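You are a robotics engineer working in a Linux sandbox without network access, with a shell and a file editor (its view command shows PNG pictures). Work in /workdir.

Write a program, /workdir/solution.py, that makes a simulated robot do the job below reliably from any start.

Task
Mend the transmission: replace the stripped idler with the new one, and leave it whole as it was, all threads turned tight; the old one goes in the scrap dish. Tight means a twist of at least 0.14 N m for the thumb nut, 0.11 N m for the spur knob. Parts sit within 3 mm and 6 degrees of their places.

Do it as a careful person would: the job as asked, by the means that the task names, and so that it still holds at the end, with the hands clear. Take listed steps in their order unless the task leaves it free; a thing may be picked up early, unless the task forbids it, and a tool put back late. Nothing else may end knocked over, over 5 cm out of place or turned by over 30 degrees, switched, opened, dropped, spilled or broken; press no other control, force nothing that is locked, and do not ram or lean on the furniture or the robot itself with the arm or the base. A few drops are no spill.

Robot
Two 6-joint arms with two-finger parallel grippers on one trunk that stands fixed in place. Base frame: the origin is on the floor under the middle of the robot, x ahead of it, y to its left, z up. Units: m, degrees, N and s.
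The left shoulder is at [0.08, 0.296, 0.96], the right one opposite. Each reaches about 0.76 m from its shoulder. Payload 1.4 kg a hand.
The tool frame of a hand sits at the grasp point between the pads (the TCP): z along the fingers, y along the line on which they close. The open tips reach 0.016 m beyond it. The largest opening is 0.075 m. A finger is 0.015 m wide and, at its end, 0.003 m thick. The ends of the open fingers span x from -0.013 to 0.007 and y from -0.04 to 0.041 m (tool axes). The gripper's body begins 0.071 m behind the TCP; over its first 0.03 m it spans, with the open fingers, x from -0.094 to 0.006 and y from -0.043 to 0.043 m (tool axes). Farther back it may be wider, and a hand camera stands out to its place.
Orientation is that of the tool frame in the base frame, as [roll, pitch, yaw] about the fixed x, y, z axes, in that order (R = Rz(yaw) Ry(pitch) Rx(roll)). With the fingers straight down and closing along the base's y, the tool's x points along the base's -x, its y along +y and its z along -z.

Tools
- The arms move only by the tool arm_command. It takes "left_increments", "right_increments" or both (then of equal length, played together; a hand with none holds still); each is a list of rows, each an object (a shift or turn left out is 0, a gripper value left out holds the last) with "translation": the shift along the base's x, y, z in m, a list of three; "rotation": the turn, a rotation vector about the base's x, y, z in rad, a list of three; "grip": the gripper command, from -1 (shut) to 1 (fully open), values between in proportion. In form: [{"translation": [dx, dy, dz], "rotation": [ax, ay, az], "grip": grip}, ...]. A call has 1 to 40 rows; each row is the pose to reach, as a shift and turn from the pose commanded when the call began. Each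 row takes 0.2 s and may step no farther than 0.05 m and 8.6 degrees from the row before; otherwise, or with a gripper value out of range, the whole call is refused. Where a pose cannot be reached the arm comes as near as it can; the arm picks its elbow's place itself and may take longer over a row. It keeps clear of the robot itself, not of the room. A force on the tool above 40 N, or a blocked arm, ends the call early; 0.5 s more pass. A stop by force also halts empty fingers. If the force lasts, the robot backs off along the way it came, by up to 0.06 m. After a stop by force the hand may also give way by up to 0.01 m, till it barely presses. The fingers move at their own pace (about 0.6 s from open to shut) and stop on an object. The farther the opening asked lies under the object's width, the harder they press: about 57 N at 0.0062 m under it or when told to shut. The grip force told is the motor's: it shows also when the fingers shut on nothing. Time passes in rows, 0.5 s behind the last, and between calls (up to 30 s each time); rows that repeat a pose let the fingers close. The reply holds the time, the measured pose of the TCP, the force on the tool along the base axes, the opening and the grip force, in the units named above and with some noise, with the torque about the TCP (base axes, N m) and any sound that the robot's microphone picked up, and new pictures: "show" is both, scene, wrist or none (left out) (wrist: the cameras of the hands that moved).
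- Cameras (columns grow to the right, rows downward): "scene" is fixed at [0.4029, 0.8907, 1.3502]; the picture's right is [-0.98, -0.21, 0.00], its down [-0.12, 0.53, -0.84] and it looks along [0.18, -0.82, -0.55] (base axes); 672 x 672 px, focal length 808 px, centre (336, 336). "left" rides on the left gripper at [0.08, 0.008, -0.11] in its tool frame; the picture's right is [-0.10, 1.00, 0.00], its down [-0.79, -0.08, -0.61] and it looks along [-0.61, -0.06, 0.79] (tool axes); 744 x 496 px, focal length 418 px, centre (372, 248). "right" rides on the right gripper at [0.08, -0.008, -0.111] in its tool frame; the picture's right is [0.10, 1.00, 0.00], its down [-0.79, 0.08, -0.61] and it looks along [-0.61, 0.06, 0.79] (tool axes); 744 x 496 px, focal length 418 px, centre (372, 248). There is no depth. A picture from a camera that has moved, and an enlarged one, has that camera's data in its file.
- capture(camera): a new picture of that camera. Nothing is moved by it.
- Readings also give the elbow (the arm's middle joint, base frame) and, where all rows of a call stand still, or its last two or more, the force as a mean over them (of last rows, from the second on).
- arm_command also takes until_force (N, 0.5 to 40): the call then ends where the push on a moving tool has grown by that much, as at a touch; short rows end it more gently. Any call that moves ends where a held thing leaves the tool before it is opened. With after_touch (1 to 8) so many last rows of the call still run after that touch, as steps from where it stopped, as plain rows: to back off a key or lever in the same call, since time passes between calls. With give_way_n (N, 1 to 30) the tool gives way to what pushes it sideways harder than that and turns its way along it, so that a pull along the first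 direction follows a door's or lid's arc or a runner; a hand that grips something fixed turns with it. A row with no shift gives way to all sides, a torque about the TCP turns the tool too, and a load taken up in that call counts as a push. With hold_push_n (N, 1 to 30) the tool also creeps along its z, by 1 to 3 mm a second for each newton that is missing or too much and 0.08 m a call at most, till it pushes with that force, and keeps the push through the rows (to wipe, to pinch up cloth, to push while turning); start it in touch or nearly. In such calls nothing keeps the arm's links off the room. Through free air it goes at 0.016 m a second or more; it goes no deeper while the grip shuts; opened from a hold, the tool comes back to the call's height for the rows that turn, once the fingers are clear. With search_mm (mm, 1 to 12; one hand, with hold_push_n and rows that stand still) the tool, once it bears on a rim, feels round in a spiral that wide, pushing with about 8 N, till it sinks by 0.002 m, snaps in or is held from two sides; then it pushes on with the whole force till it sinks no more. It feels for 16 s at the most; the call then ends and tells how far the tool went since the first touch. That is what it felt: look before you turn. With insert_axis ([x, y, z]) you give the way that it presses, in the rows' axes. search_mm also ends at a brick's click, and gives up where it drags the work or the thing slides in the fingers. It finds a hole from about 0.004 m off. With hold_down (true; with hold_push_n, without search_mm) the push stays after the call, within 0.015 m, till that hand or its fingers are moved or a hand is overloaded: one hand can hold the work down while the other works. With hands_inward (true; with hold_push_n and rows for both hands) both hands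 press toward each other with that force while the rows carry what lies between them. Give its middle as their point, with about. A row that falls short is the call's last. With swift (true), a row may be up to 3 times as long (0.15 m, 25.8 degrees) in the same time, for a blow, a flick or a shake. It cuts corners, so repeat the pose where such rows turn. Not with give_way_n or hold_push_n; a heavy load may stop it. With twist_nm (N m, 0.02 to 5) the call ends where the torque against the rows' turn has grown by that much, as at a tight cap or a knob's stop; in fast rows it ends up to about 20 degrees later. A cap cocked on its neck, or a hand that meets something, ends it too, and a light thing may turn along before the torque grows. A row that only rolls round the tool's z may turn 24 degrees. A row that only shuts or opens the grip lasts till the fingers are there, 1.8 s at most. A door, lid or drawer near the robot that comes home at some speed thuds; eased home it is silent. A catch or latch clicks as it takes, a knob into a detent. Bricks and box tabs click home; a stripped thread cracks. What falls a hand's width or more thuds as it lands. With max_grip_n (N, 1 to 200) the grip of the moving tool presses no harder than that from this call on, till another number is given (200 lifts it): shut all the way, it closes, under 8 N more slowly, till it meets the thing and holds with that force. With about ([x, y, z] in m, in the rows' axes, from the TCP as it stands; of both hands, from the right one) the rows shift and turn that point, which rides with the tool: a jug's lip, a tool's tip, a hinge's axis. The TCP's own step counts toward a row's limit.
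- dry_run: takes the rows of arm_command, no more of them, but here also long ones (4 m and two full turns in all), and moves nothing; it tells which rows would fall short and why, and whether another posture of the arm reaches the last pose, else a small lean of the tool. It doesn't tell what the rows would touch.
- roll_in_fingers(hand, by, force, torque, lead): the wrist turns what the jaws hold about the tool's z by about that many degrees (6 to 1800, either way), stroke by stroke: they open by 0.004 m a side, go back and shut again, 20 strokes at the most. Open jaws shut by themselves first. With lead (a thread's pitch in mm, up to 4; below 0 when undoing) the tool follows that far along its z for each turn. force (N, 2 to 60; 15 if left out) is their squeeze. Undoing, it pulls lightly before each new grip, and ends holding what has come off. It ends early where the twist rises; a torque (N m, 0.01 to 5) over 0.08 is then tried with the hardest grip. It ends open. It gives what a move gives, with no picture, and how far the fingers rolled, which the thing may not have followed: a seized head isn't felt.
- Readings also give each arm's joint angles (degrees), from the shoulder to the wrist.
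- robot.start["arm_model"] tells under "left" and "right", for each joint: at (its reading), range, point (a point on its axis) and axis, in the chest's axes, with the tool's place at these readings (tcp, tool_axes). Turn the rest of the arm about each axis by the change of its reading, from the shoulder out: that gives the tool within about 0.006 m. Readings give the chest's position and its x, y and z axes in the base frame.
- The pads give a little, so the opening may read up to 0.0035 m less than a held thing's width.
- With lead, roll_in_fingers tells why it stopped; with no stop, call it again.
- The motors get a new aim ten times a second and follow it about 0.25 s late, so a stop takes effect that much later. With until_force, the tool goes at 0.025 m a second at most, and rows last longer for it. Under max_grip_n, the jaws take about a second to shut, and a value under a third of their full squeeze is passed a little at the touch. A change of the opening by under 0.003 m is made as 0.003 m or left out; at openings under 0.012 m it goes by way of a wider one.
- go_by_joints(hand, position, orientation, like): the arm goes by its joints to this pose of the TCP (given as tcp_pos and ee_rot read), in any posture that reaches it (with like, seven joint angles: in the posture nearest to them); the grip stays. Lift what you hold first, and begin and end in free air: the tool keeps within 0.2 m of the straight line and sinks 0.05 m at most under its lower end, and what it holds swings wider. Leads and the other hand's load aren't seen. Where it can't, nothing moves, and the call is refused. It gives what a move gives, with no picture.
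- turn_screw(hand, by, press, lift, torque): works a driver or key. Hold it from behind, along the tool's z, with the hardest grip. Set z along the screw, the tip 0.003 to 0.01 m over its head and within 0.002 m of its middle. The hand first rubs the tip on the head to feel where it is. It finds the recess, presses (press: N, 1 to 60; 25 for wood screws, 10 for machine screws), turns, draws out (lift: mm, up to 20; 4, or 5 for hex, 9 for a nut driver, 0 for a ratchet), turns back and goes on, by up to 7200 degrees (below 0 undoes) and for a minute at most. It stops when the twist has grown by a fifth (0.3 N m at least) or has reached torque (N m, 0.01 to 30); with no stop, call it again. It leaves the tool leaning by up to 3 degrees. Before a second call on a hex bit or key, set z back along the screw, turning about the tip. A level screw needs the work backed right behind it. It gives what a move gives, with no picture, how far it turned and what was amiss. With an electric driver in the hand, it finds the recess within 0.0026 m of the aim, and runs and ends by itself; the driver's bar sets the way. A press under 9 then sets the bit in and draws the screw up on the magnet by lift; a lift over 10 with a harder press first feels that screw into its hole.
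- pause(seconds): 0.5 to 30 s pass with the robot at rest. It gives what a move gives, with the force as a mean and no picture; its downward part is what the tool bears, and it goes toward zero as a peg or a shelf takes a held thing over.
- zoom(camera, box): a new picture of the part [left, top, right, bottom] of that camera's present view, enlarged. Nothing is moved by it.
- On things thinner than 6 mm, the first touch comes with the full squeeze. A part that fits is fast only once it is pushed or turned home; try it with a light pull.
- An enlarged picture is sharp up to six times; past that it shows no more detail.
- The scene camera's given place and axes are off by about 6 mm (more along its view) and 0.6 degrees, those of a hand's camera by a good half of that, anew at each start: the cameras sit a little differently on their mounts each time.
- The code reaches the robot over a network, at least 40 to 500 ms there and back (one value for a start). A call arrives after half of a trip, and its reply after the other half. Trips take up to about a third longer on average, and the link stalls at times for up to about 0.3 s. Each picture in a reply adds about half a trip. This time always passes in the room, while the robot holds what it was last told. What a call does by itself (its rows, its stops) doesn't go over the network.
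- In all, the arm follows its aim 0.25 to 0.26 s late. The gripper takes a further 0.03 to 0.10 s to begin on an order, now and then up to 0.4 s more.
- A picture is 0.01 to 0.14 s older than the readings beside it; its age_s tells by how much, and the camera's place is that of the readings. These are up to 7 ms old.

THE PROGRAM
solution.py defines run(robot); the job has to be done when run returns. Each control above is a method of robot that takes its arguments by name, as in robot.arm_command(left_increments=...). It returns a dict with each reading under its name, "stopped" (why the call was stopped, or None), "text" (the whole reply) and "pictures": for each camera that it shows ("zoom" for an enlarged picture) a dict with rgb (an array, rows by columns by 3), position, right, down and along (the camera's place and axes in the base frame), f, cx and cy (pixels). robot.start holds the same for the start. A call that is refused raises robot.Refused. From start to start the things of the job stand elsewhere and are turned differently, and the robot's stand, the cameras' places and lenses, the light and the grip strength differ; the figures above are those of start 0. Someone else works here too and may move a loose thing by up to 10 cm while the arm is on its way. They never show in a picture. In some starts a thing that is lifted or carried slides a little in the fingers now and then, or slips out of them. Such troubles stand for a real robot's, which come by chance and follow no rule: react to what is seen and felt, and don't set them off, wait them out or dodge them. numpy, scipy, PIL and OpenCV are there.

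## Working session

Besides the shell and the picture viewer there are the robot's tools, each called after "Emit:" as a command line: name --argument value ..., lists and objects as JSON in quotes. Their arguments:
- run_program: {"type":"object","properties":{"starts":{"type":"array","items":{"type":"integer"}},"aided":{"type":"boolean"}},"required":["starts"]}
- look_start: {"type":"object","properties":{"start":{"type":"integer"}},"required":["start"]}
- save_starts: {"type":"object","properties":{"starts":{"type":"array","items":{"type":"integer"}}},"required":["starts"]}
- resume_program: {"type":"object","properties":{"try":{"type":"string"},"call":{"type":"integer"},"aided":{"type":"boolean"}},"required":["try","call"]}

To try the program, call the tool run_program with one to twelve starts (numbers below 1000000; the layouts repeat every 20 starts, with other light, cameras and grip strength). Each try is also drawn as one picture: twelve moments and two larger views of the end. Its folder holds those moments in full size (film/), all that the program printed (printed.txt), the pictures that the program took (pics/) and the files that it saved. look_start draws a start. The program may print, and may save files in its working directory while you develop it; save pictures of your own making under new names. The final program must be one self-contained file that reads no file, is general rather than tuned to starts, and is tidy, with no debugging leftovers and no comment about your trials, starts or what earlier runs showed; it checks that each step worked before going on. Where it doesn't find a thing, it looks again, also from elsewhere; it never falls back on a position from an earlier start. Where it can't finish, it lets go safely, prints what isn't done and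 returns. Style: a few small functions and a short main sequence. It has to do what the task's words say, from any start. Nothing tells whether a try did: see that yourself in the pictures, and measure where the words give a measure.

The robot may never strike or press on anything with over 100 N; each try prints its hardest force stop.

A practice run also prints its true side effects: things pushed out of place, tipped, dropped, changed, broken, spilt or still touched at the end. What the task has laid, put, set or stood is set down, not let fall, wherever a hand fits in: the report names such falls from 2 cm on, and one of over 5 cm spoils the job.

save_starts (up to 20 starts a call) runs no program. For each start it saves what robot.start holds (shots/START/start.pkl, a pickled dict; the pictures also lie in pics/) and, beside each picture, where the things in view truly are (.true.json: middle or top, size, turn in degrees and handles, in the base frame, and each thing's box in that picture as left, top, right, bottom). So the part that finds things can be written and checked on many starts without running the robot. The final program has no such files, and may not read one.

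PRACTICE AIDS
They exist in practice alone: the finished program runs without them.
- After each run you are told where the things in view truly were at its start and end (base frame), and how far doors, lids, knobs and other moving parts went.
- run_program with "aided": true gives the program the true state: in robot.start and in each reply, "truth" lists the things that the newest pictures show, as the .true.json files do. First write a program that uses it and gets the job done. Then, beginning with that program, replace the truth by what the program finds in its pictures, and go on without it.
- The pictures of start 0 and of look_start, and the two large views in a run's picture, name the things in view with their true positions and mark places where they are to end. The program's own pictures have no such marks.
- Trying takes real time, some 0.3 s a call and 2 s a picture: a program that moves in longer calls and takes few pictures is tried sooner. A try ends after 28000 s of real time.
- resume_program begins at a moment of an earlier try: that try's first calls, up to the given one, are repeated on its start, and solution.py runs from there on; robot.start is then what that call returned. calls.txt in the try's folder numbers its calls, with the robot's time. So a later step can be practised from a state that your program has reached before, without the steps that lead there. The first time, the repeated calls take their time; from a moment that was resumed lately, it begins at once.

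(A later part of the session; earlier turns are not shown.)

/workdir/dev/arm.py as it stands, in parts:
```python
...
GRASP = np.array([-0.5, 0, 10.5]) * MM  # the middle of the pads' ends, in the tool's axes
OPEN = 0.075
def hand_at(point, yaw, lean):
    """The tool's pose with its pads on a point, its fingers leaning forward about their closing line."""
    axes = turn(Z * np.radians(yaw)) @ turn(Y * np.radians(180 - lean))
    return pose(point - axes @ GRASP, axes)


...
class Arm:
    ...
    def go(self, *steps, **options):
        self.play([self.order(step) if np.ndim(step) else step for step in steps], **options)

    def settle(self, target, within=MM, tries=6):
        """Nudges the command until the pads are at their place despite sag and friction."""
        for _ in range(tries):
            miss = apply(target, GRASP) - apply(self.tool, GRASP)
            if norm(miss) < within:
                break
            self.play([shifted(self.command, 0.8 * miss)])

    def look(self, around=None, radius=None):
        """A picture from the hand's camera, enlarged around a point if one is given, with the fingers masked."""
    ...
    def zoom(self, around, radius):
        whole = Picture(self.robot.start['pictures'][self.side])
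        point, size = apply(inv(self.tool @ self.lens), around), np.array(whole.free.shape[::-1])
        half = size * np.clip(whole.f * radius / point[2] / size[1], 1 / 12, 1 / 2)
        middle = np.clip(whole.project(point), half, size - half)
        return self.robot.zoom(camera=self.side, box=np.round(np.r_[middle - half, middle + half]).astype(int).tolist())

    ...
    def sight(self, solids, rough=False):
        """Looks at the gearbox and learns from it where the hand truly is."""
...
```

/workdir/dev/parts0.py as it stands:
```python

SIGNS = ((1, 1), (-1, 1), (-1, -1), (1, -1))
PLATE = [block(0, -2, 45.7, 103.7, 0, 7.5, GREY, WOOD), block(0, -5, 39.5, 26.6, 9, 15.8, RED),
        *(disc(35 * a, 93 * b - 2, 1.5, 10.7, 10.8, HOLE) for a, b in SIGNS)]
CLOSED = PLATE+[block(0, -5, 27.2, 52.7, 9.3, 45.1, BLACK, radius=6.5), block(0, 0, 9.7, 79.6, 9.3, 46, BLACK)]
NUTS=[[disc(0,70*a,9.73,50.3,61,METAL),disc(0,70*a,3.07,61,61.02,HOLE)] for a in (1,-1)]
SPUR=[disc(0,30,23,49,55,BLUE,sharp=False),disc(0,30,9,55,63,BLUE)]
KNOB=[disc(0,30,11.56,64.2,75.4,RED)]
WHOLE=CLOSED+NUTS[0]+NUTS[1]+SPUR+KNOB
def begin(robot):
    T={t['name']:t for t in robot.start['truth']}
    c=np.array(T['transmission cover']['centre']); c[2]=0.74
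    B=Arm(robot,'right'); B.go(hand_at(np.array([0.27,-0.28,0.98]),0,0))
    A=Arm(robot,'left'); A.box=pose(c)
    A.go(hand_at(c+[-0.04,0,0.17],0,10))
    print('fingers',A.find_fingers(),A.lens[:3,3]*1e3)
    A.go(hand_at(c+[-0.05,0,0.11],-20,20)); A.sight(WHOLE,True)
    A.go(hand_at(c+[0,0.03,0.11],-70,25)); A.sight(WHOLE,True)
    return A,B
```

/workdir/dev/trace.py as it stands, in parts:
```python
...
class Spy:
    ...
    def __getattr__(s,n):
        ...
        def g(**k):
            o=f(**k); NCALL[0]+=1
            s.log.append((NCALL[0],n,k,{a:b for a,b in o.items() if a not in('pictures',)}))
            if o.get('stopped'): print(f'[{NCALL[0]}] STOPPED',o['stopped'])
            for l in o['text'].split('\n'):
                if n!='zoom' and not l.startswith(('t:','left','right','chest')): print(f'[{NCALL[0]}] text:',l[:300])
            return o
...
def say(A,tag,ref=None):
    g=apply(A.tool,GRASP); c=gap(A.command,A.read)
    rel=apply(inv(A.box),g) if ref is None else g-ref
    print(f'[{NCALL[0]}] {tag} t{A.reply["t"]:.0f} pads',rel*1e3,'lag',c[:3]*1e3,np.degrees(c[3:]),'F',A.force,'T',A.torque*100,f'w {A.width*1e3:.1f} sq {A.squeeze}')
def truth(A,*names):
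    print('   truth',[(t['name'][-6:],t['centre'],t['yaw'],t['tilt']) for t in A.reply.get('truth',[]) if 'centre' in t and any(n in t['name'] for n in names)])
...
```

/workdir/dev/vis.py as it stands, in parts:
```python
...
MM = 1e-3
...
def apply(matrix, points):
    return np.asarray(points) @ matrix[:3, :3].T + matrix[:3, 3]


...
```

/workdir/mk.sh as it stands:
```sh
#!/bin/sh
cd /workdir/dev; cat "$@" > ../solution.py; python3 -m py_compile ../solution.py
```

```bash
cd /workdir; head -40 runs/007*/printed.txt | cut -c1-170; grep truth runs/007*/printed.txt | cut -c50-; ls runs/007*/pics/*.png | xargs -n1 basename | tr '\n' ' '
```

```text
fingers True [  80.9    5.2 -115.2]
[5] text: taken
[5] #0 sight share 0.96 d [-0.9  1.  -4.6] [ 0.5  1.6 -0.4]
[7] text: taken
[7] #1 sight share 0.97 d [-0.2  0.5  0.9] [ 0.2 -0.1  0.1]
[9] text: taken
[9] #2 sight share 0.93 d [-0.5 -1.4 -0.4] [ 0.1 -0.1 -0.2]
[10] above t14 pads [ 0.1 29.9 95.7] lag [0.1 0.6 1.1] [-0.3 -0.2  0. ] F [-2.3  0.7  0.6] T [ 0. -2. -1.] w 36.1 sq 0.1
[11] down t15 pads [ 0.9 29.7 73. ] lag [ 0.9 -0.3  1.9] [-0.2  0.   0.1] F [-1.1  0.4  1.2] T [ 3.  2. -2.] w 36.1 sq 0.0
[13] text: taken
[13] #3 sight share 0.97 d [ 0.1 -0.  -0.4] [ 0.  -0.1 -0.1]
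[13] at t16 pads [-0.1 29.9 71.7] lag [ 0.7 -0.3  1.9] [-0.2  0.   0.1] F [0.9 0.6 0.6] T [-3.  5.  0.] w 36.1 sq 0.0
[14] open t16 pads [-0.1 29.9 71.7] lag [ 0.7 -0.3  1.9] [-0.2  0.   0.1] F [0.9 0.6 0.6] T [-3.  5.  0.] w 36.1 sq 0.0
[15] shut t20 pads [ 0.2 30.5 70.3] lag [0.9 0.2 0.5] [-0.1 -0.2  0.1] F [-0.4  0.   1.2] T [-4. 10. -4.] w 22.4 sq 25.7
[16]  a2 t21 pads [ 0.3 29.8 70.3] lag [ 0.4 -0.2 -0.7] [-0.1 -0.  -1.2] F [-2.1  0.8  0.8] T [-10.  10. -27.] w 22.4 sq 25.7
[17]  a4 t22 pads [ 0.4 29.7 70.5] lag [ 0.5 -0.3 -0.5] [-0.1  0.  -1.4] F [2.8 1.7 0.1] T [ -4.   7. -25.] w 22.4 sq 26.1
[18]  a6 t23 pads [ 0.4 31.  70.5] lag [ 0.5  1.  -0.5] [-0.2  0.1 -1.2] F [-1.3  1.3 -0.3] T [ -8.  11. -21.] w 22.4 sq 26.2
[19]  a9 t24 pads [ 0.4 30.  70.4] lag [ 0.5  0.1 -0.6] [-0.2  0.2 -1.2] F [ 1.9 -0.1  1.1] T [  1. -10. -22.] w 22.4 sq 26.7
[20]  a12 t26 pads [ 0.5 30.  70.4] lag [ 0.6  0.1 -0.6] [-0.2  0.1 -1.1] F [ 0.9  0.6 -0.2] T [  2.  -2. -16.] w 22.8 sq 26.3
[21]  a16 t27 pads [ 0.6 30.  70.4] lag [ 0.6  0.1 -0.6] [-0.3  0.  -1.2] F [ 1.5  1.  -0.1] T [ 11.   3. -10.] w 22.4 sq 26.2
[22]  a20 t28 pads [ 0.8 30.3 70.5] lag [ 0.9  0.4 -0.5] [-0.2 -0.  -0.7] F [ 5.  -0.6  1.1] T [  6.   5. -13.] w 22.4 sq 26.5
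[23]  a30 t29 pads [ 1.1 30.5 70.3] lag [ 1.2  0.5 -0.7] [-0.2  0.2 -0.4] F [ 1.8 -0.2  0.1] T [ 6. -4. -5.] w 22.4 sq 26.2
[24] turned t32 pads [ 0.8 31.8 70.4] lag [ 0.8  1.8 -0.6] [ 0.  -0.2 -0.4] F [-1.5  1.5 -1. ] T [ -6.  -7. -11.] w 22.4 sq 26.3
   truth [('r gear', [0.46, 0.232, 0.796], -90.0, 0), ('r knob', [0.46, 0.232, 0.811], 0.0, 0)]
[25] pulled t34 pads [ 0.5 31.7 71.3] lag [  0.4   1.7 -13.7] [-0.  -0.1 -0.3] F [ -0.1   2.6 -10.8] T [-1.  0. -6.] w 22.4 sq 25.6
[27] open t39 pads [ 0.6 30.5 71.8] lag [ 0.3 -1.3  1.6] [ 0.  -0.4 -0.3] F [-1.9 -0.2  0.2] T [-3.  0.  3.] w 33.4 sq 0.1
[28] shut t40 pads [ 0.7 31.4 70.8] lag [ 0.4 -0.4  0.6] [-0.1 -0.3 -0.2] F [-3.5 -0.4  0.8] T [ 5. -7.  3.] w 22.4 sq 26.7
[29] turned t44 pads [ 1.2 31.9 71.1] lag [ 1.1  1.9 -0.2] [ 0.1 -0.4 -0.3] F [-2.8  1.8 -0.9] T [ 5. 15. -7.] w 22.4 sq 26.3
   truth [('r gear', [0.46, 0.232, 0.796], -90.0, 0), ('r knob', [0.46, 0.232, 0.811], 91.0, 0)]
[30] pulled t45 pads [ 1.2 32.  72.1] lag [  1.    2.  -13.2] [ 0.1 -0.3 -0.3] F [  0.9   0.4 -10.3] T [11. 14. -8.] w 22.4 sq 26.1
[37] open t56 pads [-0.9 29.8 70.5] lag [-0.8  0.3 -0.3] [ 0.  -0.1 -0.1] F [-1.6  0.1 -0.6] T [ 4. -2. -1.] w 33.4 sq 0.2
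[38] shut t58 pads [ 0.6 29.8 71.4] lag [0.7 0.2 0.5] [ 0.1 -0.3 -0.1] F [ 1.5 -0.8  1.2] T [-2.  2.  5.] w 22.4 sq 20.9
[39] turned t61 pads [ 1.5 32.1 71.1] lag [ 1.4  2.1 -0.4] [ 0.3 -0.4 -0.3] F [-2.2  2.  -0.7] T [ 7.  8. -5.] w 22.4 sq 26.0
   truth [('r gear', [0.46, 0.232, 0.796], -90.0, 0), ('r knob', [0.46, 0.232, 0.811], -179.0, 0)]
[40] pulled t63 pads [ 1.  32.  72.5] lag [  0.9   2.  -13. ] [ 0.2 -0.3 -0.3] F [  1.3   1.4 -11. ] T [ 4.  5. -2.] w 22.4 sq 26.2
[47] open t73 pads [ 0.4 30.6 72. ] lag [1.3 0.5 2.1] [ 0.1 -0.3 -0.2] F [ 1.  -0.2 -0.1] T [3. 1. 2.] w 33.4 sq 0.0
[48] shut t75 pads [ 0.5 29.  71. ] lag [ 1.4 -1.   1.1] [-0.  -0.3 -0.2] F [-6.8  0.6 -0.7] T [  1. -22.  -5.] w 22.4 sq 26.6
[49] turned t78 pads [ 2.1 32.2 71.3] lag [ 2.   2.2 -0.6] [ 0.1 -0.6 -0.3] F [ 4.1  0.1 -2. ] T [ 10.   6. -12.] w 22.4 sq 26.0
   truth [('r gear', [0.46, 0.232, 0.796], -90.0, 0), ('r knob', [0.46, 0.232, 0.811], -89.0, 0)]
[50] pulled t80 pads [ 1.5 32.  71.7] lag [  1.3   2.  -14.1] [ 0.  -0.5 -0.1] F [ -0.2   1.6 -11.5] T [ 5.  8. -9.] w 22.4 sq 26.1
 0), ('r knob', [0.46, 0.232, 0.811], 0.0, 0)]
 0), ('r knob', [0.46, 0.232, 0.811], 91.0, 0)]
 0), ('r knob', [0.46, 0.232, 0.811], -179.0, 0)]
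 0), ('r knob', [0.46, 0.232, 0.811], -89.0, 0)]
 0), ('r knob', [0.46, 0.232, 0.812], 2.0, 0)]
 0), ('r knob', [0.46, 0.232, 0.812], 93.0, 0)]
 0), ('r knob', [0.46, 0.232, 0.812], -177.0, 0)]
 0), ('r knob', [0.46, 0.232, 0.812], -86.0, 0)]
 0), ('r knob', [0.46, 0.232, 0.813], 4.0, 0)]
 0), ('r knob', [0.46, 0.232, 0.813], 94.0, 0)]
 0), ('r knob', [0.46, 0.232, 0.813], -176.0, 0)]
 0), ('r knob', [0.46, 0.232, 0.813], -85.0, 0)]
 0), ('r knob', [0.46, 0.232, 0.814], 5.0, 0)]
 0), ('r knob', [0.46, 0.232, 0.814], 95.0, 0)]
 0), ('r knob', [0.46, 0.232, 0.814], -175.0, 0)]
 0), ('r knob', [0.46, 0.232, 0.814], -85.0, 0)]
 0), ('r knob', [0.46, 0.232, 0.814], -85.0, 0)]
000_left.png 000_right.png 000_scene.png 003_zoom.png 006_left.png 008_left.png 011_left.png 015_left.png 016_zoom.png 018_left.png 029_left.png 034_left.png 035_left.png 048_left.png 061_left.png 069_left.png 076_left.png 084_left.png 091_left.png 103_left.png 110_left.png 117_left.png 123_left.png 130_left.png 139_left.png 146_left.png 153_left.png 161_left.png 161_scene.png 162_zoom.png 
```

```bash
cd /workdir; sed -i "s/if n!='zoom' and not/if n not in ('zoom','capture') and not/" dev/trace.py; cat > dev/e6.py <<'EOF'
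def arc(c,a,b,lean=20,step=8.2):
    return [hand_at(c,y,lean) for y in np.linspace(a,b,int(abs(a-b)/step)+2)[1:]]
def scene_zoom(robot,P,r):
    p=robot.start['pictures']['scene']
    d=P-p['position'];z=d@p['along'];u=p['cx']+p['f']*(d@p['right'])/z;v=p['cy']+p['f']*(d@p['down'])/z;h=p['f']*r/z
    robot.zoom(camera='scene',box=[int(u-h),int(v-h),int(u-h)+int(2*h),int(v-h)+int(2*h)])
def unscrew(A,c,w,solids,name,y0=-90,y1=30):
    A.go(hand_at(c+0.03*Z,y0,20),w); A.sight(solids); A.go(hand_at(c,y0,20)); A.settle(hand_at(c,y0,20)); A.sight(solids); A.settle(hand_at(c,y0,20))
    A.look(c,0.025)
    for k in range(45):
        A.go(0.,*arc(c,y0,y1),hand_at(c+0.012*Z,y1,20),max_grip_n=30 if k else 60); say(A,f'{name} {k}',c)
        if k%3==0: truth(A,name)
        if (apply(A.tool,GRASP)-c)[2]>0.006: break
        c=c+Z*(y1-y0)/360*MM
        A.go(hand_at(c,y1,20),hand_at(c,y1,20),w,*arc(c,y1,y0))
        A.settle(hand_at(c,y0,20),1.5*MM,2)
    A.go(hand_at(c+0.03*Z,y1,20),show='wrist');truth(A,name)
def put(A,c,yaw,lean=20):
    A.go(hand_at(np.r_[apply(A.tool,GRASP)[:2],0.86],yaw,lean),hand_at(np.r_[c[:2],0.86],yaw,lean),hand_at(c+0.03*Z,yaw,lean))
    A.look(apply(A.tool,GRASP),0.025)
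    A.go(hand_at(c+0.004*Z,yaw,lean)); A.settle(hand_at(c+0.004*Z,yaw,lean))
    A.go(hand_at(c-0.005*Z,yaw,lean),speed=0.1); say(A,'put',c)
    A.go(min(OPEN,A.width+0.014),hand_at(c+0.03*Z,yaw,lean)); A.look(c,0.03); A.look()
    A.go(hand_at(np.r_[c[:2],0.86],yaw,lean))
@dev
def run(robot):
    A,B=begin(robot)
    P=lambda *v: apply(A.box,np.array(v)*MM)
    unscrew(A,P(0,30,71),0.035,WHOLE,'knob'); put(A,P(-100,0,8),0)
    S=CLOSED+NUTS[0]+NUTS[1]
    c=P(0,30,63)
    A.go(hand_at(c+0.04*Z,-45,20),0.034); A.sight(S+SPUR); A.look(c,0.03); scene_zoom(robot,c,0.06); A.go(hand_at(c,-45,20)); A.settle(hand_at(c,-45,20)); A.look(c,0.03)
    A.go(0.,max_grip_n=30); say(A,'spur'); A.go(hand_at(c+0.04*Z,-45,20),speed=0.2,show='wrist'); say(A,'spur up'); truth(A,'spur gear'); A.look(c,0.03)
    put(A,P(-100,50,14),0)
    unscrew(A,P(0,70,56),0.031,S,'nut'); put(A,P(-100,100,10),0)
    unscrew(A,P(0,-70,56),0.031,CLOSED+NUTS[1],'nut'); put(A,P(-100,140,10),0)
    c=P(0,0,38)
    A.go(hand_at(c+0.07*Z,-90,20),OPEN); A.sight(CLOSED);scene_zoom(robot,c,0.1); A.go(hand_at(c,-90,20)); A.settle(hand_at(c,-90,20)); A.sight(CLOSED); A.settle(hand_at(c,-90,20))
    A.go(0.,max_grip_n=40); say(A,'cover')
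    for h in (0.02,0.04,0.065): A.go(hand_at(c+h*Z,-90,20),speed=0.2,show='wrist'); say(A,'cover up'); truth(A,'cover')
    put(A,P(20,210,13),-90)
    for off,yaw,lean in (((-60,0,120),0,0),((0,0,80),-60,20),((0,0,80),-90,20),((-20,0,70),0,20)):
        A.go(hand_at(P(*off),yaw,lean),OPEN); A.look(); A.look(P(0,10,30),0.04); truth(A,'')
    A.go(hand_at(P(-200,150,200),0,0)); scene_zoom(robot,c,0.1); scene_zoom(robot,c,0.05)
EOF
./mk.sh vis.py arm.py trace.py parts0.py e6.py
```

```text
(no output)
```

Emit:
run_program --starts '[18]' --aided true

```text
start 18: the program ran to its end; ended at 784 s after 267 calls; force stops 0; side effects: none; picture: runs/008_start18/film.png
truly, at the start (base frame, m): idler middle [0.467, -0.032, 0.749], turned -162.0 degrees; transmission cover middle [0.46, 0.202, 0.775], turned -90.0 degrees; spur gear middle [0.46, 0.232, 0.796], turned -90.0 degrees; thumb nut middle [0.46, 0.272, 0.793], turned -90.0 degrees; thumb nut middle [0.46, 0.132, 0.793], turned -90.0 degrees; spur knob middle [0.46, 0.232, 0.81], turned -90.0 degrees; gear scrap top [0.306, 0.076, 0.744], turned 54.0 degrees; scrap dish middle [0.306, 0.076, 0.752], turned 54.0 degrees
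truly, at the end (base frame, m): top gear middle [0.46, 0.232, 0.78], turned -91.0 degrees; output gear middle [0.46, 0.173, 0.771], turned -90.0 degrees; idler middle [0.467, -0.032, 0.749], turned -162.0 degrees; transmission cover middle [0.483, 0.415, 0.75], turned -90.0 degrees; spur gear middle [0.361, 0.25, 0.747], turned -45.0 degrees; thumb nut middle [0.361, 0.302, 0.747], turned -8.0 degrees; thumb nut middle [0.463, 0.048, 0.747], turned -175.0 degrees; spur knob middle [0.355, 0.201, 0.747], turned -104.0 degrees; stripped idler middle [0.46, 0.209, 0.771], turned -90.0 degrees; gear scrap top [0.306, 0.076, 0.744], turned 54.0 degrees; scrap dish middle [0.306, 0.076, 0.752], turned 54.0 degrees
241] cover up t747 pads [-3.8 -1.4 68.6] lag [-3.   1.  -6.8] [ 0.   0.5 -0. ] F [ 0.7 -0.2 -2. ] T [ 1. -1.  4.] w 54.7 sq 32.2
   truth [(' cover', [0.456, 0.204, 0.807], -90.0, 1)]
[242] cover up t749 pads [-4.  -1.3 93.7] lag [-3.2  1.1 -6.7] [ 0.1  0.6 -0.1] F [ 1.4 -1.2 -2. ] T [ 1. -2. -3.] w 54.7 sq 32.3
   truth [(' cover', [0.456, 0.204, 0.833], -90.0, 1)]
[248] put t758 pads [ 1.   0.2 -1.2] lag [1.  0.1 3.8] [ 0.1 -0.2 -0.1] F [1.6 0.6 3.2] T [16. -7.  2.] w 54.7 sq 32.3
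   truth [('p gear', [0.46, 0.232, 0.78], -91.0, 0), ('t gear', [0.46, 0.173, 0.771], -90.0, 0), ('idler', [0.467, -0.032, 0.749], -162.0, 0), (' cover', [0.483, 0.415, 0.75], -90.0, 0), ('r gear', [0.361, 0.25, 0.747], -45.0, 0), ('mb nut', [0.361, 0.302, 0.747], -8.0, 0), ('mb nut', [0.463, 0.048, 0.747], -175.0, 180), ('r knob', [0.355, 0.201, 0.747], -104.0, 0), (' idler', [0.46, 0.209, 0.771], -90.0, 0), ('p dish', [0.306, 0.076, 0.752], 54.0, 0), ('eaflet', [0.751, 0.159, 0.873], -103.0, 0)]
   truth [('p gear', [0.46, 0.232, 0.78], -91.0, 0), ('t gear', [0.46, 0.173, 0.771], -90.0, 0), ('idler', [0.467, -0.032, 0.749], -162.0, 0), (' cover', [0.483, 0.415, 0.75], -90.0, 0), ('r gear', [0.361, 0.25, 0.747], -45.0, 0), ('mb nut', [0.361, 0.302, 0.747], -8.0, 0), ('mb nut', [0.463, 0.048, 0.747], -175.0, 180), ('r knob', [0.355, 0.201, 0.747], -104.0, 0), (' idler', [0.46, 0.209, 0.771], -90.0, 0), ('p dish', [0.306, 0.076, 0.752], 54.0, 0), ('eaflet', [0.751, 0.159, 0.873], -103.0, 0)]
   truth [('p gear', [0.46, 0.232, 0.78], -91.0, 0), ('t gear', [0.46, 0.173, 0.771], -90.0, 0), ('idler', [0.467, -0.032, 0.749], -162.0, 0), (' cover', [0.483, 0.415, 0.75], -90.0, 0), ('r gear', [0.361, 0.25, 0.747], -45.0, 0), ('mb nut', [0.361, 0.302, 0.747], -8.0, 0), ('mb nut', [0.463, 0.048, 0.747], -175.0, 180), ('r knob', [0.355, 0.201, 0.747], -104.0, 0), (' idler', [0.46, 0.209, 0.771], -90.0, 0), ('p dish', [0.306, 0.076, 0.752], 54.0, 0), ('eaflet', [0.751, 0.159, 0.873], -103.0, 0)]
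   truth [('p gear', [0.46, 0.232, 0.78], -91.0, 0), ('t gear', [0.46, 0.173, 0.771], -90.0, 0), ('idler', [0.467, -0.032, 0.749], -162.0, 0), (' cover', [0.483, 0.415, 0.75], -90.0, 0), ('r gear', [0.361, 0.25, 0.747], -45.0, 0), ('mb nut', [0.361, 0.302, 0.747], -8.0, 0), ('mb nut', [0.463, 0.048, 0.747], -175.0, 180), ('r knob', [0.355, 0.201, 0.747], -104.0, 0), (' idler', [0.46, 0.209, 0.771], -90.0, 0), ('p dish', [0.306, 0.076, 0.752], 54.0, 0), ('eaflet', [0.751, 0.159, 0.873], -103.0, 0)]
```

```bash
cd /workdir; grep -v -E "(knob|nut) [0-9]*[1245780] t" runs/008*/printed.txt | cut -c1-150 | head -100; ls runs/008*/pics/*.png | xargs -n1 basename | tr '\n' ' '
```

```text
fingers True [  80.9    5.2 -115.2]
[5] #0 sight share 0.96 d [-0.1 -0.3 -4.4] [ 0.4  1.5 -0.7]
[7] #1 sight share 0.97 d [-1.   1.2  0.9] [ 0.2 -0.1  0.3]
[9] #2 sight share 0.93 d [-1.  -0.9 -0.8] [ 0.2 -0.  -0.2]
[13] #3 sight share 0.90 d [ 0.  -0.1 -0. ] [-0.  -0.1  0.1]
   truth [('r knob', [0.46, 0.232, 0.811], 30.0, 0)]
[26] knob 3 t58 pads [0.4 5.2 0.6] lag [  0.4   5.  -11.4] [ 0.3 -0.2  0.5] F [-1.1  3.3 -8.2] T [-3. 11. -7.] w 23.2 sq 26.6
   truth [('r knob', [0.46, 0.232, 0.812], 33.0, 0)]
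[33] knob 6 t88 pads [1.1 4.9 0.6] lag [  1.1   4.7 -11.4] [ 0.5 -0.1  0.6] F [ 4.7 -0.2 -6.5] T [-2. -4. -5.] w 22.8 sq 27.0
   truth [('r knob', [0.46, 0.232, 0.813], 37.0, 0)]
[41] knob 9 t120 pads [1.3 5.5 1.5] lag [  1.3   5.3 -10.6] [ 0.3 -0.4  0.8] F [-0.2  2.3 -8.9] T [ -9. -14.  -8.] w 22.4 sq 32.1
   truth [('r knob', [0.46, 0.232, 0.814], 42.0, 0)]
   truth [('r knob', [0.46, 0.232, 0.815], 45.0, 0)]
[54] knob 13 t165 pads [0.2 5.  0.6] lag [  0.2   4.9 -11.5] [ 0.1 -0.1  0.3] F [-1.   0.8 -7.6] T [ 7. -3. -7.] w 22.4 sq 26.5
   truth [('r knob', [0.46, 0.232, 0.816], 46.0, 0)]
[61] knob 16 t196 pads [1.7 5.4 0.9] lag [  1.7   5.2 -11.2] [ 0.6 -0.2  0.6] F [-7.2  2.6 -4.4] T [-19. -26.  -7.] w 22.4 sq 26.0
   truth [('r knob', [0.458, 0.231, 0.841], -74.0, 1)]
[69] put t215 pads [-0.5  0.1 -0.3] lag [-0.5  0.1  4.7] [ 0.  -0.  -0.1] F [-2.3  0.9  8. ] T [-1.  5. -1.] w 22.4 sq 25.4
[75] #4 sight share 0.97 d [ 1.1  2.  -0.1] [-0.1  0.1  0.2]
[82] spur t231 pads [ 0.5 30.  63.7] lag [ 1.3 -0.3  4.7] [ 0.  -0.7  0.2] F [ 5.5 -0.7  2.6] T [2. 9. 5.] w 18.2 sq 26.6
[83] spur up t233 pads [-1.3 29.4 98.1] lag [-1.1 -0.1 -4.2] [0.1 0.6 0. ] F [-0.3  0.4 -2.2] T [ 0. -6.  0.] w 18.2 sq 26.3
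   truth [('r gear', [0.458, 0.232, 0.83], -90.0, 1)]
[88] put t241 pads [ 1.4 -0.9 -0. ] lag [ 1.4 -0.9  5. ] [-0.1 -0.2 -0.1] F [-0.3 -1.   5.8] T [8. 8. 3.] w 18.2 sq 26.8
[94] #5 sight share 0.95 d [-1.1  0.3  0.4] [ 0.1 -0.   0. ]
[98] #6 sight share 0.92 d [-0.1  0.1 -0.2] [-0.  -0.  -0.1]
   truth [('mb nut', [0.46, 0.272, 0.794], 29.0, 0), ('mb nut', [0.46, 0.132, 0.793], -90.0, 0)]
[109] nut 3 t293 pads [-0.2 -1.   0.9] lag [ -0.3  -0.9 -11.2] [-0.4 -0.4  0.1] F [-1.5  1.7 -8.5] T [ 4.  8. -6.] w 19.0 sq 27.2
   truth [('mb nut', [0.46, 0.272, 0.795], 29.0, 0), ('mb nut', [0.46, 0.132, 0.793], -90.0, 0)]
[116] nut 6 t324 pads [ 0.2 -1.3  2.6] lag [ 0.1 -1.1 -9.6] [-0.5 -0.6 -0.4] F [ -0.1   1.5 -10.2] T [ 1. -2. -8.] w 19.0 sq 27.3
   truth [('mb nut', [0.46, 0.272, 0.796], 27.0, 0), ('mb nut', [0.46, 0.132, 0.793], -90.0, 0)]
[123] nut 9 t354 pads [-0.1  0.5  0.7] lag [ -0.2   0.6 -11.4] [-0.5 -0.5  0.3] F [ -2.6  -0.1 -13.9] T [ 3.  5. -5.] w 19.0 sq 26.6
   truth [('mb nut', [0.46, 0.272, 0.797], 25.0, 0), ('mb nut', [0.46, 0.132, 0.793], -90.0, 0)]
   truth [('mb nut', [0.46, 0.272, 0.798], 22.0, 0), ('mb nut', [0.46, 0.132, 0.793], -90.0, 0)]
[133] nut 13 t395 pads [-0.4 -1.4  1.8] lag [ -0.5  -1.3 -10.3] [-0.6 -0.4 -0.2] F [ -3.8   2.3 -10.8] T [  0.  -1. -12.] w 19.0 sq 26.9
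   truth [('mb nut', [0.46, 0.272, 0.799], 22.0, 0), ('mb nut', [0.46, 0.132, 0.793], -90.0, 0)]
[140] nut 16 t425 pads [-0.2 -0.4  1.6] lag [ -0.3  -0.3 -10.5] [-0.6 -0.5 -0.1] F [-0.4  0.1 -9.3] T [ 0.  3. -8.] w 19.0 sq 27.1
   truth [('mb nut', [0.456, 0.273, 0.805], 22.0, 1), ('mb nut', [0.46, 0.132, 0.793], -90.0, 0)]
   truth [('mb nut', [0.457, 0.273, 0.824], 22.0, 1), ('mb nut', [0.46, 0.132, 0.793], -90.0, 0)]
[150] put t454 pads [ 1.4 -0.1 -0.1] lag [ 1.4 -0.2  4.9] [ 0.5 -0.2  0.2] F [ 1.5 -0.2  4.6] T [-4.  8. -1.] w 18.6 sq 31.4
[156] #7 sight share 0.99 d [-0.4 -2.6  0.5] [-0.1 -0.1 -0.2]
[160] #8 sight share 0.98 d [-0.2 -0.3 -0.3] [-0.1 -0.   0. ]
   truth [('mb nut', [0.361, 0.302, 0.747], -8.0, 0), ('mb nut', [0.46, 0.132, 0.794], 30.0, 0)]
[169] nut 3 t504 pads [0.8 4.4 1.6] lag [  0.8   4.2 -10.5] [ 0.2 -0.7  0.3] F [-1.2  2.4 -7.5] T [ 7. 16. -6.] w 19.0 sq 26.3
   truth [('mb nut', [0.361, 0.302, 0.747], -8.0, 0), ('mb nut', [0.46, 0.132, 0.795], 30.0, 0)]
[178] nut 6 t537 pads [1.4 4.7 0.9] lag [  1.4   4.5 -11.2] [ 0.2 -0.2  0.5] F [-0.6  1.6 -7.6] T [ 1. -1. -1.] w 19.0 sq 26.5
   truth [('mb nut', [0.361, 0.302, 0.747], -8.0, 0), ('mb nut', [0.46, 0.132, 0.796], 30.0, 0)]
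[185] nut 9 t567 pads [0.5 4.  1.1] lag [  0.5   3.9 -11. ] [ 0.  -0.5  0.1] F [-1.5  3.6 -8.5] T [ 9. 19. -1.] w 19.0 sq 26.9
   truth [('mb nut', [0.361, 0.302, 0.747], -8.0, 0), ('mb nut', [0.46, 0.132, 0.797], 30.0, 0)]
   truth [('mb nut', [0.361, 0.302, 0.747], -8.0, 0), ('mb nut', [0.46, 0.132, 0.798], 30.0, 0)]
[193] nut 13 t606 pads [1.5 4.8 1.2] lag [  1.5   4.6 -10.9] [ 0.5 -0.2  0.4] F [-4.5  4.3 -6.9] T [-15. -18.  -8.] w 19.0 sq 32.0
   truth [('mb nut', [0.361, 0.302, 0.747], -8.0, 0), ('mb nut', [0.46, 0.132, 0.799], 32.0, 0)]
[199] nut 16 t636 pads [1.4 4.4 1.8] lag [  1.4   4.2 -10.4] [ 0.3 -0.6  0.3] F [ 3.7 -0.6 -7.4] T [10.  8. -1.] w 19.0 sq 27.3
   truth [('mb nut', [0.361, 0.302, 0.747], -8.0, 0), ('mb nut', [0.463, 0.048, 0.747], -175.0, 180)]
[206] nut 19 t667 pads [ 0.1  4.5 -0.4] lag [  0.1   4.4 -12.5] [ 0.3 -0.3 -0.4] F [-1.8  3.3 -7.6] T [  5.  17. -12.] w 5.3 sq 32.7
   truth [('mb nut', [0.361, 0.302, 0.747], -8.0, 0), ('mb nut', [0.463, 0.048, 0.747], -175.0, 180)]
[216] nut 23 t711 pads [-1.6  1.4  8.7] lag [-1.5  1.4 -3.2] [-0.1  0.5  0. ] F [-0.3  0.4 -1.2] T [-3. -1. -7.] w 0.0 sq 10.2
   truth [('mb nut', [0.361, 0.302, 0.747], -8.0, 0), ('mb nut', [0.463, 0.048, 0.747], -175.0, 180)]
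[222] put t721 pads [ 1.   0.8 -3. ] lag [1.  0.7 2. ] [ 0.2 -0.1  0.1] F [-0.4  0.7  5.3] T [-3.  0. -1.] w 0.0 sq 10.4
[228] #9 sight share 0.95 d [ 0.1 -0.3 -0.6] [-0.   0.6 -0. ]
[232] #10 sight share 0.94 d [ 0.4 -0.3  0.3] [ 0.3  0.4 -0.1]
[239] cover t744 pads [ 0.3 -2.9 36.4] lag [-0.3  1.1 -1.4] [ 0.1 -0.1  0.1] F [ 0.4  0.5 -0.1] T [-3. -6.  1.] w 54.7 sq 32.2
[240] cover up t746 pads [-0.9 -2.1 49.2] lag [-0.2  0.3 -6.4] [-0.1 -0.2  0. ] F [-0.5  0.6 -0.9] T [ 1. -3. 11.] w 54.7 sq 32.2
   truth [(' cover', [0.46, 0.203, 0.788], -90.0, 0)]
[241] cover up t747 pads [-3.8 -1.4 68.6] lag [-3.   1.  -6.8] [ 0.   0.5 -0. ] F [ 0.7 -0.2 -2. ] T [ 1. -1.  4.] w 54.7 sq 32.2
   truth [(' cover', [0.456, 0.204, 0.807], -90.0, 1)]
[242] cover up t749 pads [-4.  -1.3 93.7] lag [-3.2  1.1 -6.7] [ 0.1  0.6 -0.1] F [ 1.4 -1.2 -2. ] T [ 1. -2. -3.] w 54.7 sq 32.3
   truth [(' cover', [0.456, 0.204, 0.833], -90.0, 1)]
[248] put t758 pads [ 1.   0.2 -1.2] lag [1.  0.1 3.8] [ 0.1 -0.2 -0.1] F [1.6 0.6 3.2] T [16. -7.  2.] w 54.7 sq 32.3
   truth [('p gear', [0.46, 0.232, 0.78], -91.0, 0), ('t gear', [0.46, 0.173, 0.771], -90.0, 0), ('idler', [0.467, -0.032, 0.749], -162.0, 0), (' cove
   truth [('p gear', [0.46, 0.232, 0.78], -91.0, 0), ('t gear', [0.46, 0.173, 0.771], -90.0, 0), ('idler', [0.467, -0.032, 0.749], -162.0, 0), (' cove
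   truth [('p gear', [0.46, 0.232, 0.78], -91.0, 0), ('t gear', [0.46, 0.173, 0.771], -90.0, 0), ('idler', [0.467, -0.032, 0.749], -162.0, 0), (' cove
   truth [('p gear', [0.46, 0.232, 0.78], -91.0, 0), ('t gear', [0.46, 0.173, 0.771], -90.0, 0), ('idler', [0.467, -0.032, 0.749], -162.0, 0), (' cove
000_left.png 000_right.png 000_scene.png 003_zoom.png 006_left.png 008_left.png 011_left.png 015_left.png 018_zoom.png 089_left.png 091_zoom.png 097_zoom.png 098_left.png 101_left.png 102_zoom.png 103_zoom.png 108_zoom.png 110_left.png 111_zoom.png 113_zoom.png 118_zoom.png 119_left.png 122_left.png 127_left.png 129_zoom.png 183_left.png 186_zoom.png 191_zoom.png 192_left.png 195_left.png 199_left.png 200_zoom.png 264_left.png 266_zoom.png 271_zoom.png 272_left.png 275_left.png 276_zoom.png 280_left.png 288_left.png 289_left.png 290_left.png 292_zoom.png 298_zoom.png 299_left.png 302_left.png 303_zoom.png 305_left.png 306_zoom.png 309_left.png 310_zoom.png 312_left.png 313_zoom.png 315_zoom.png 316_zoom.png 
```

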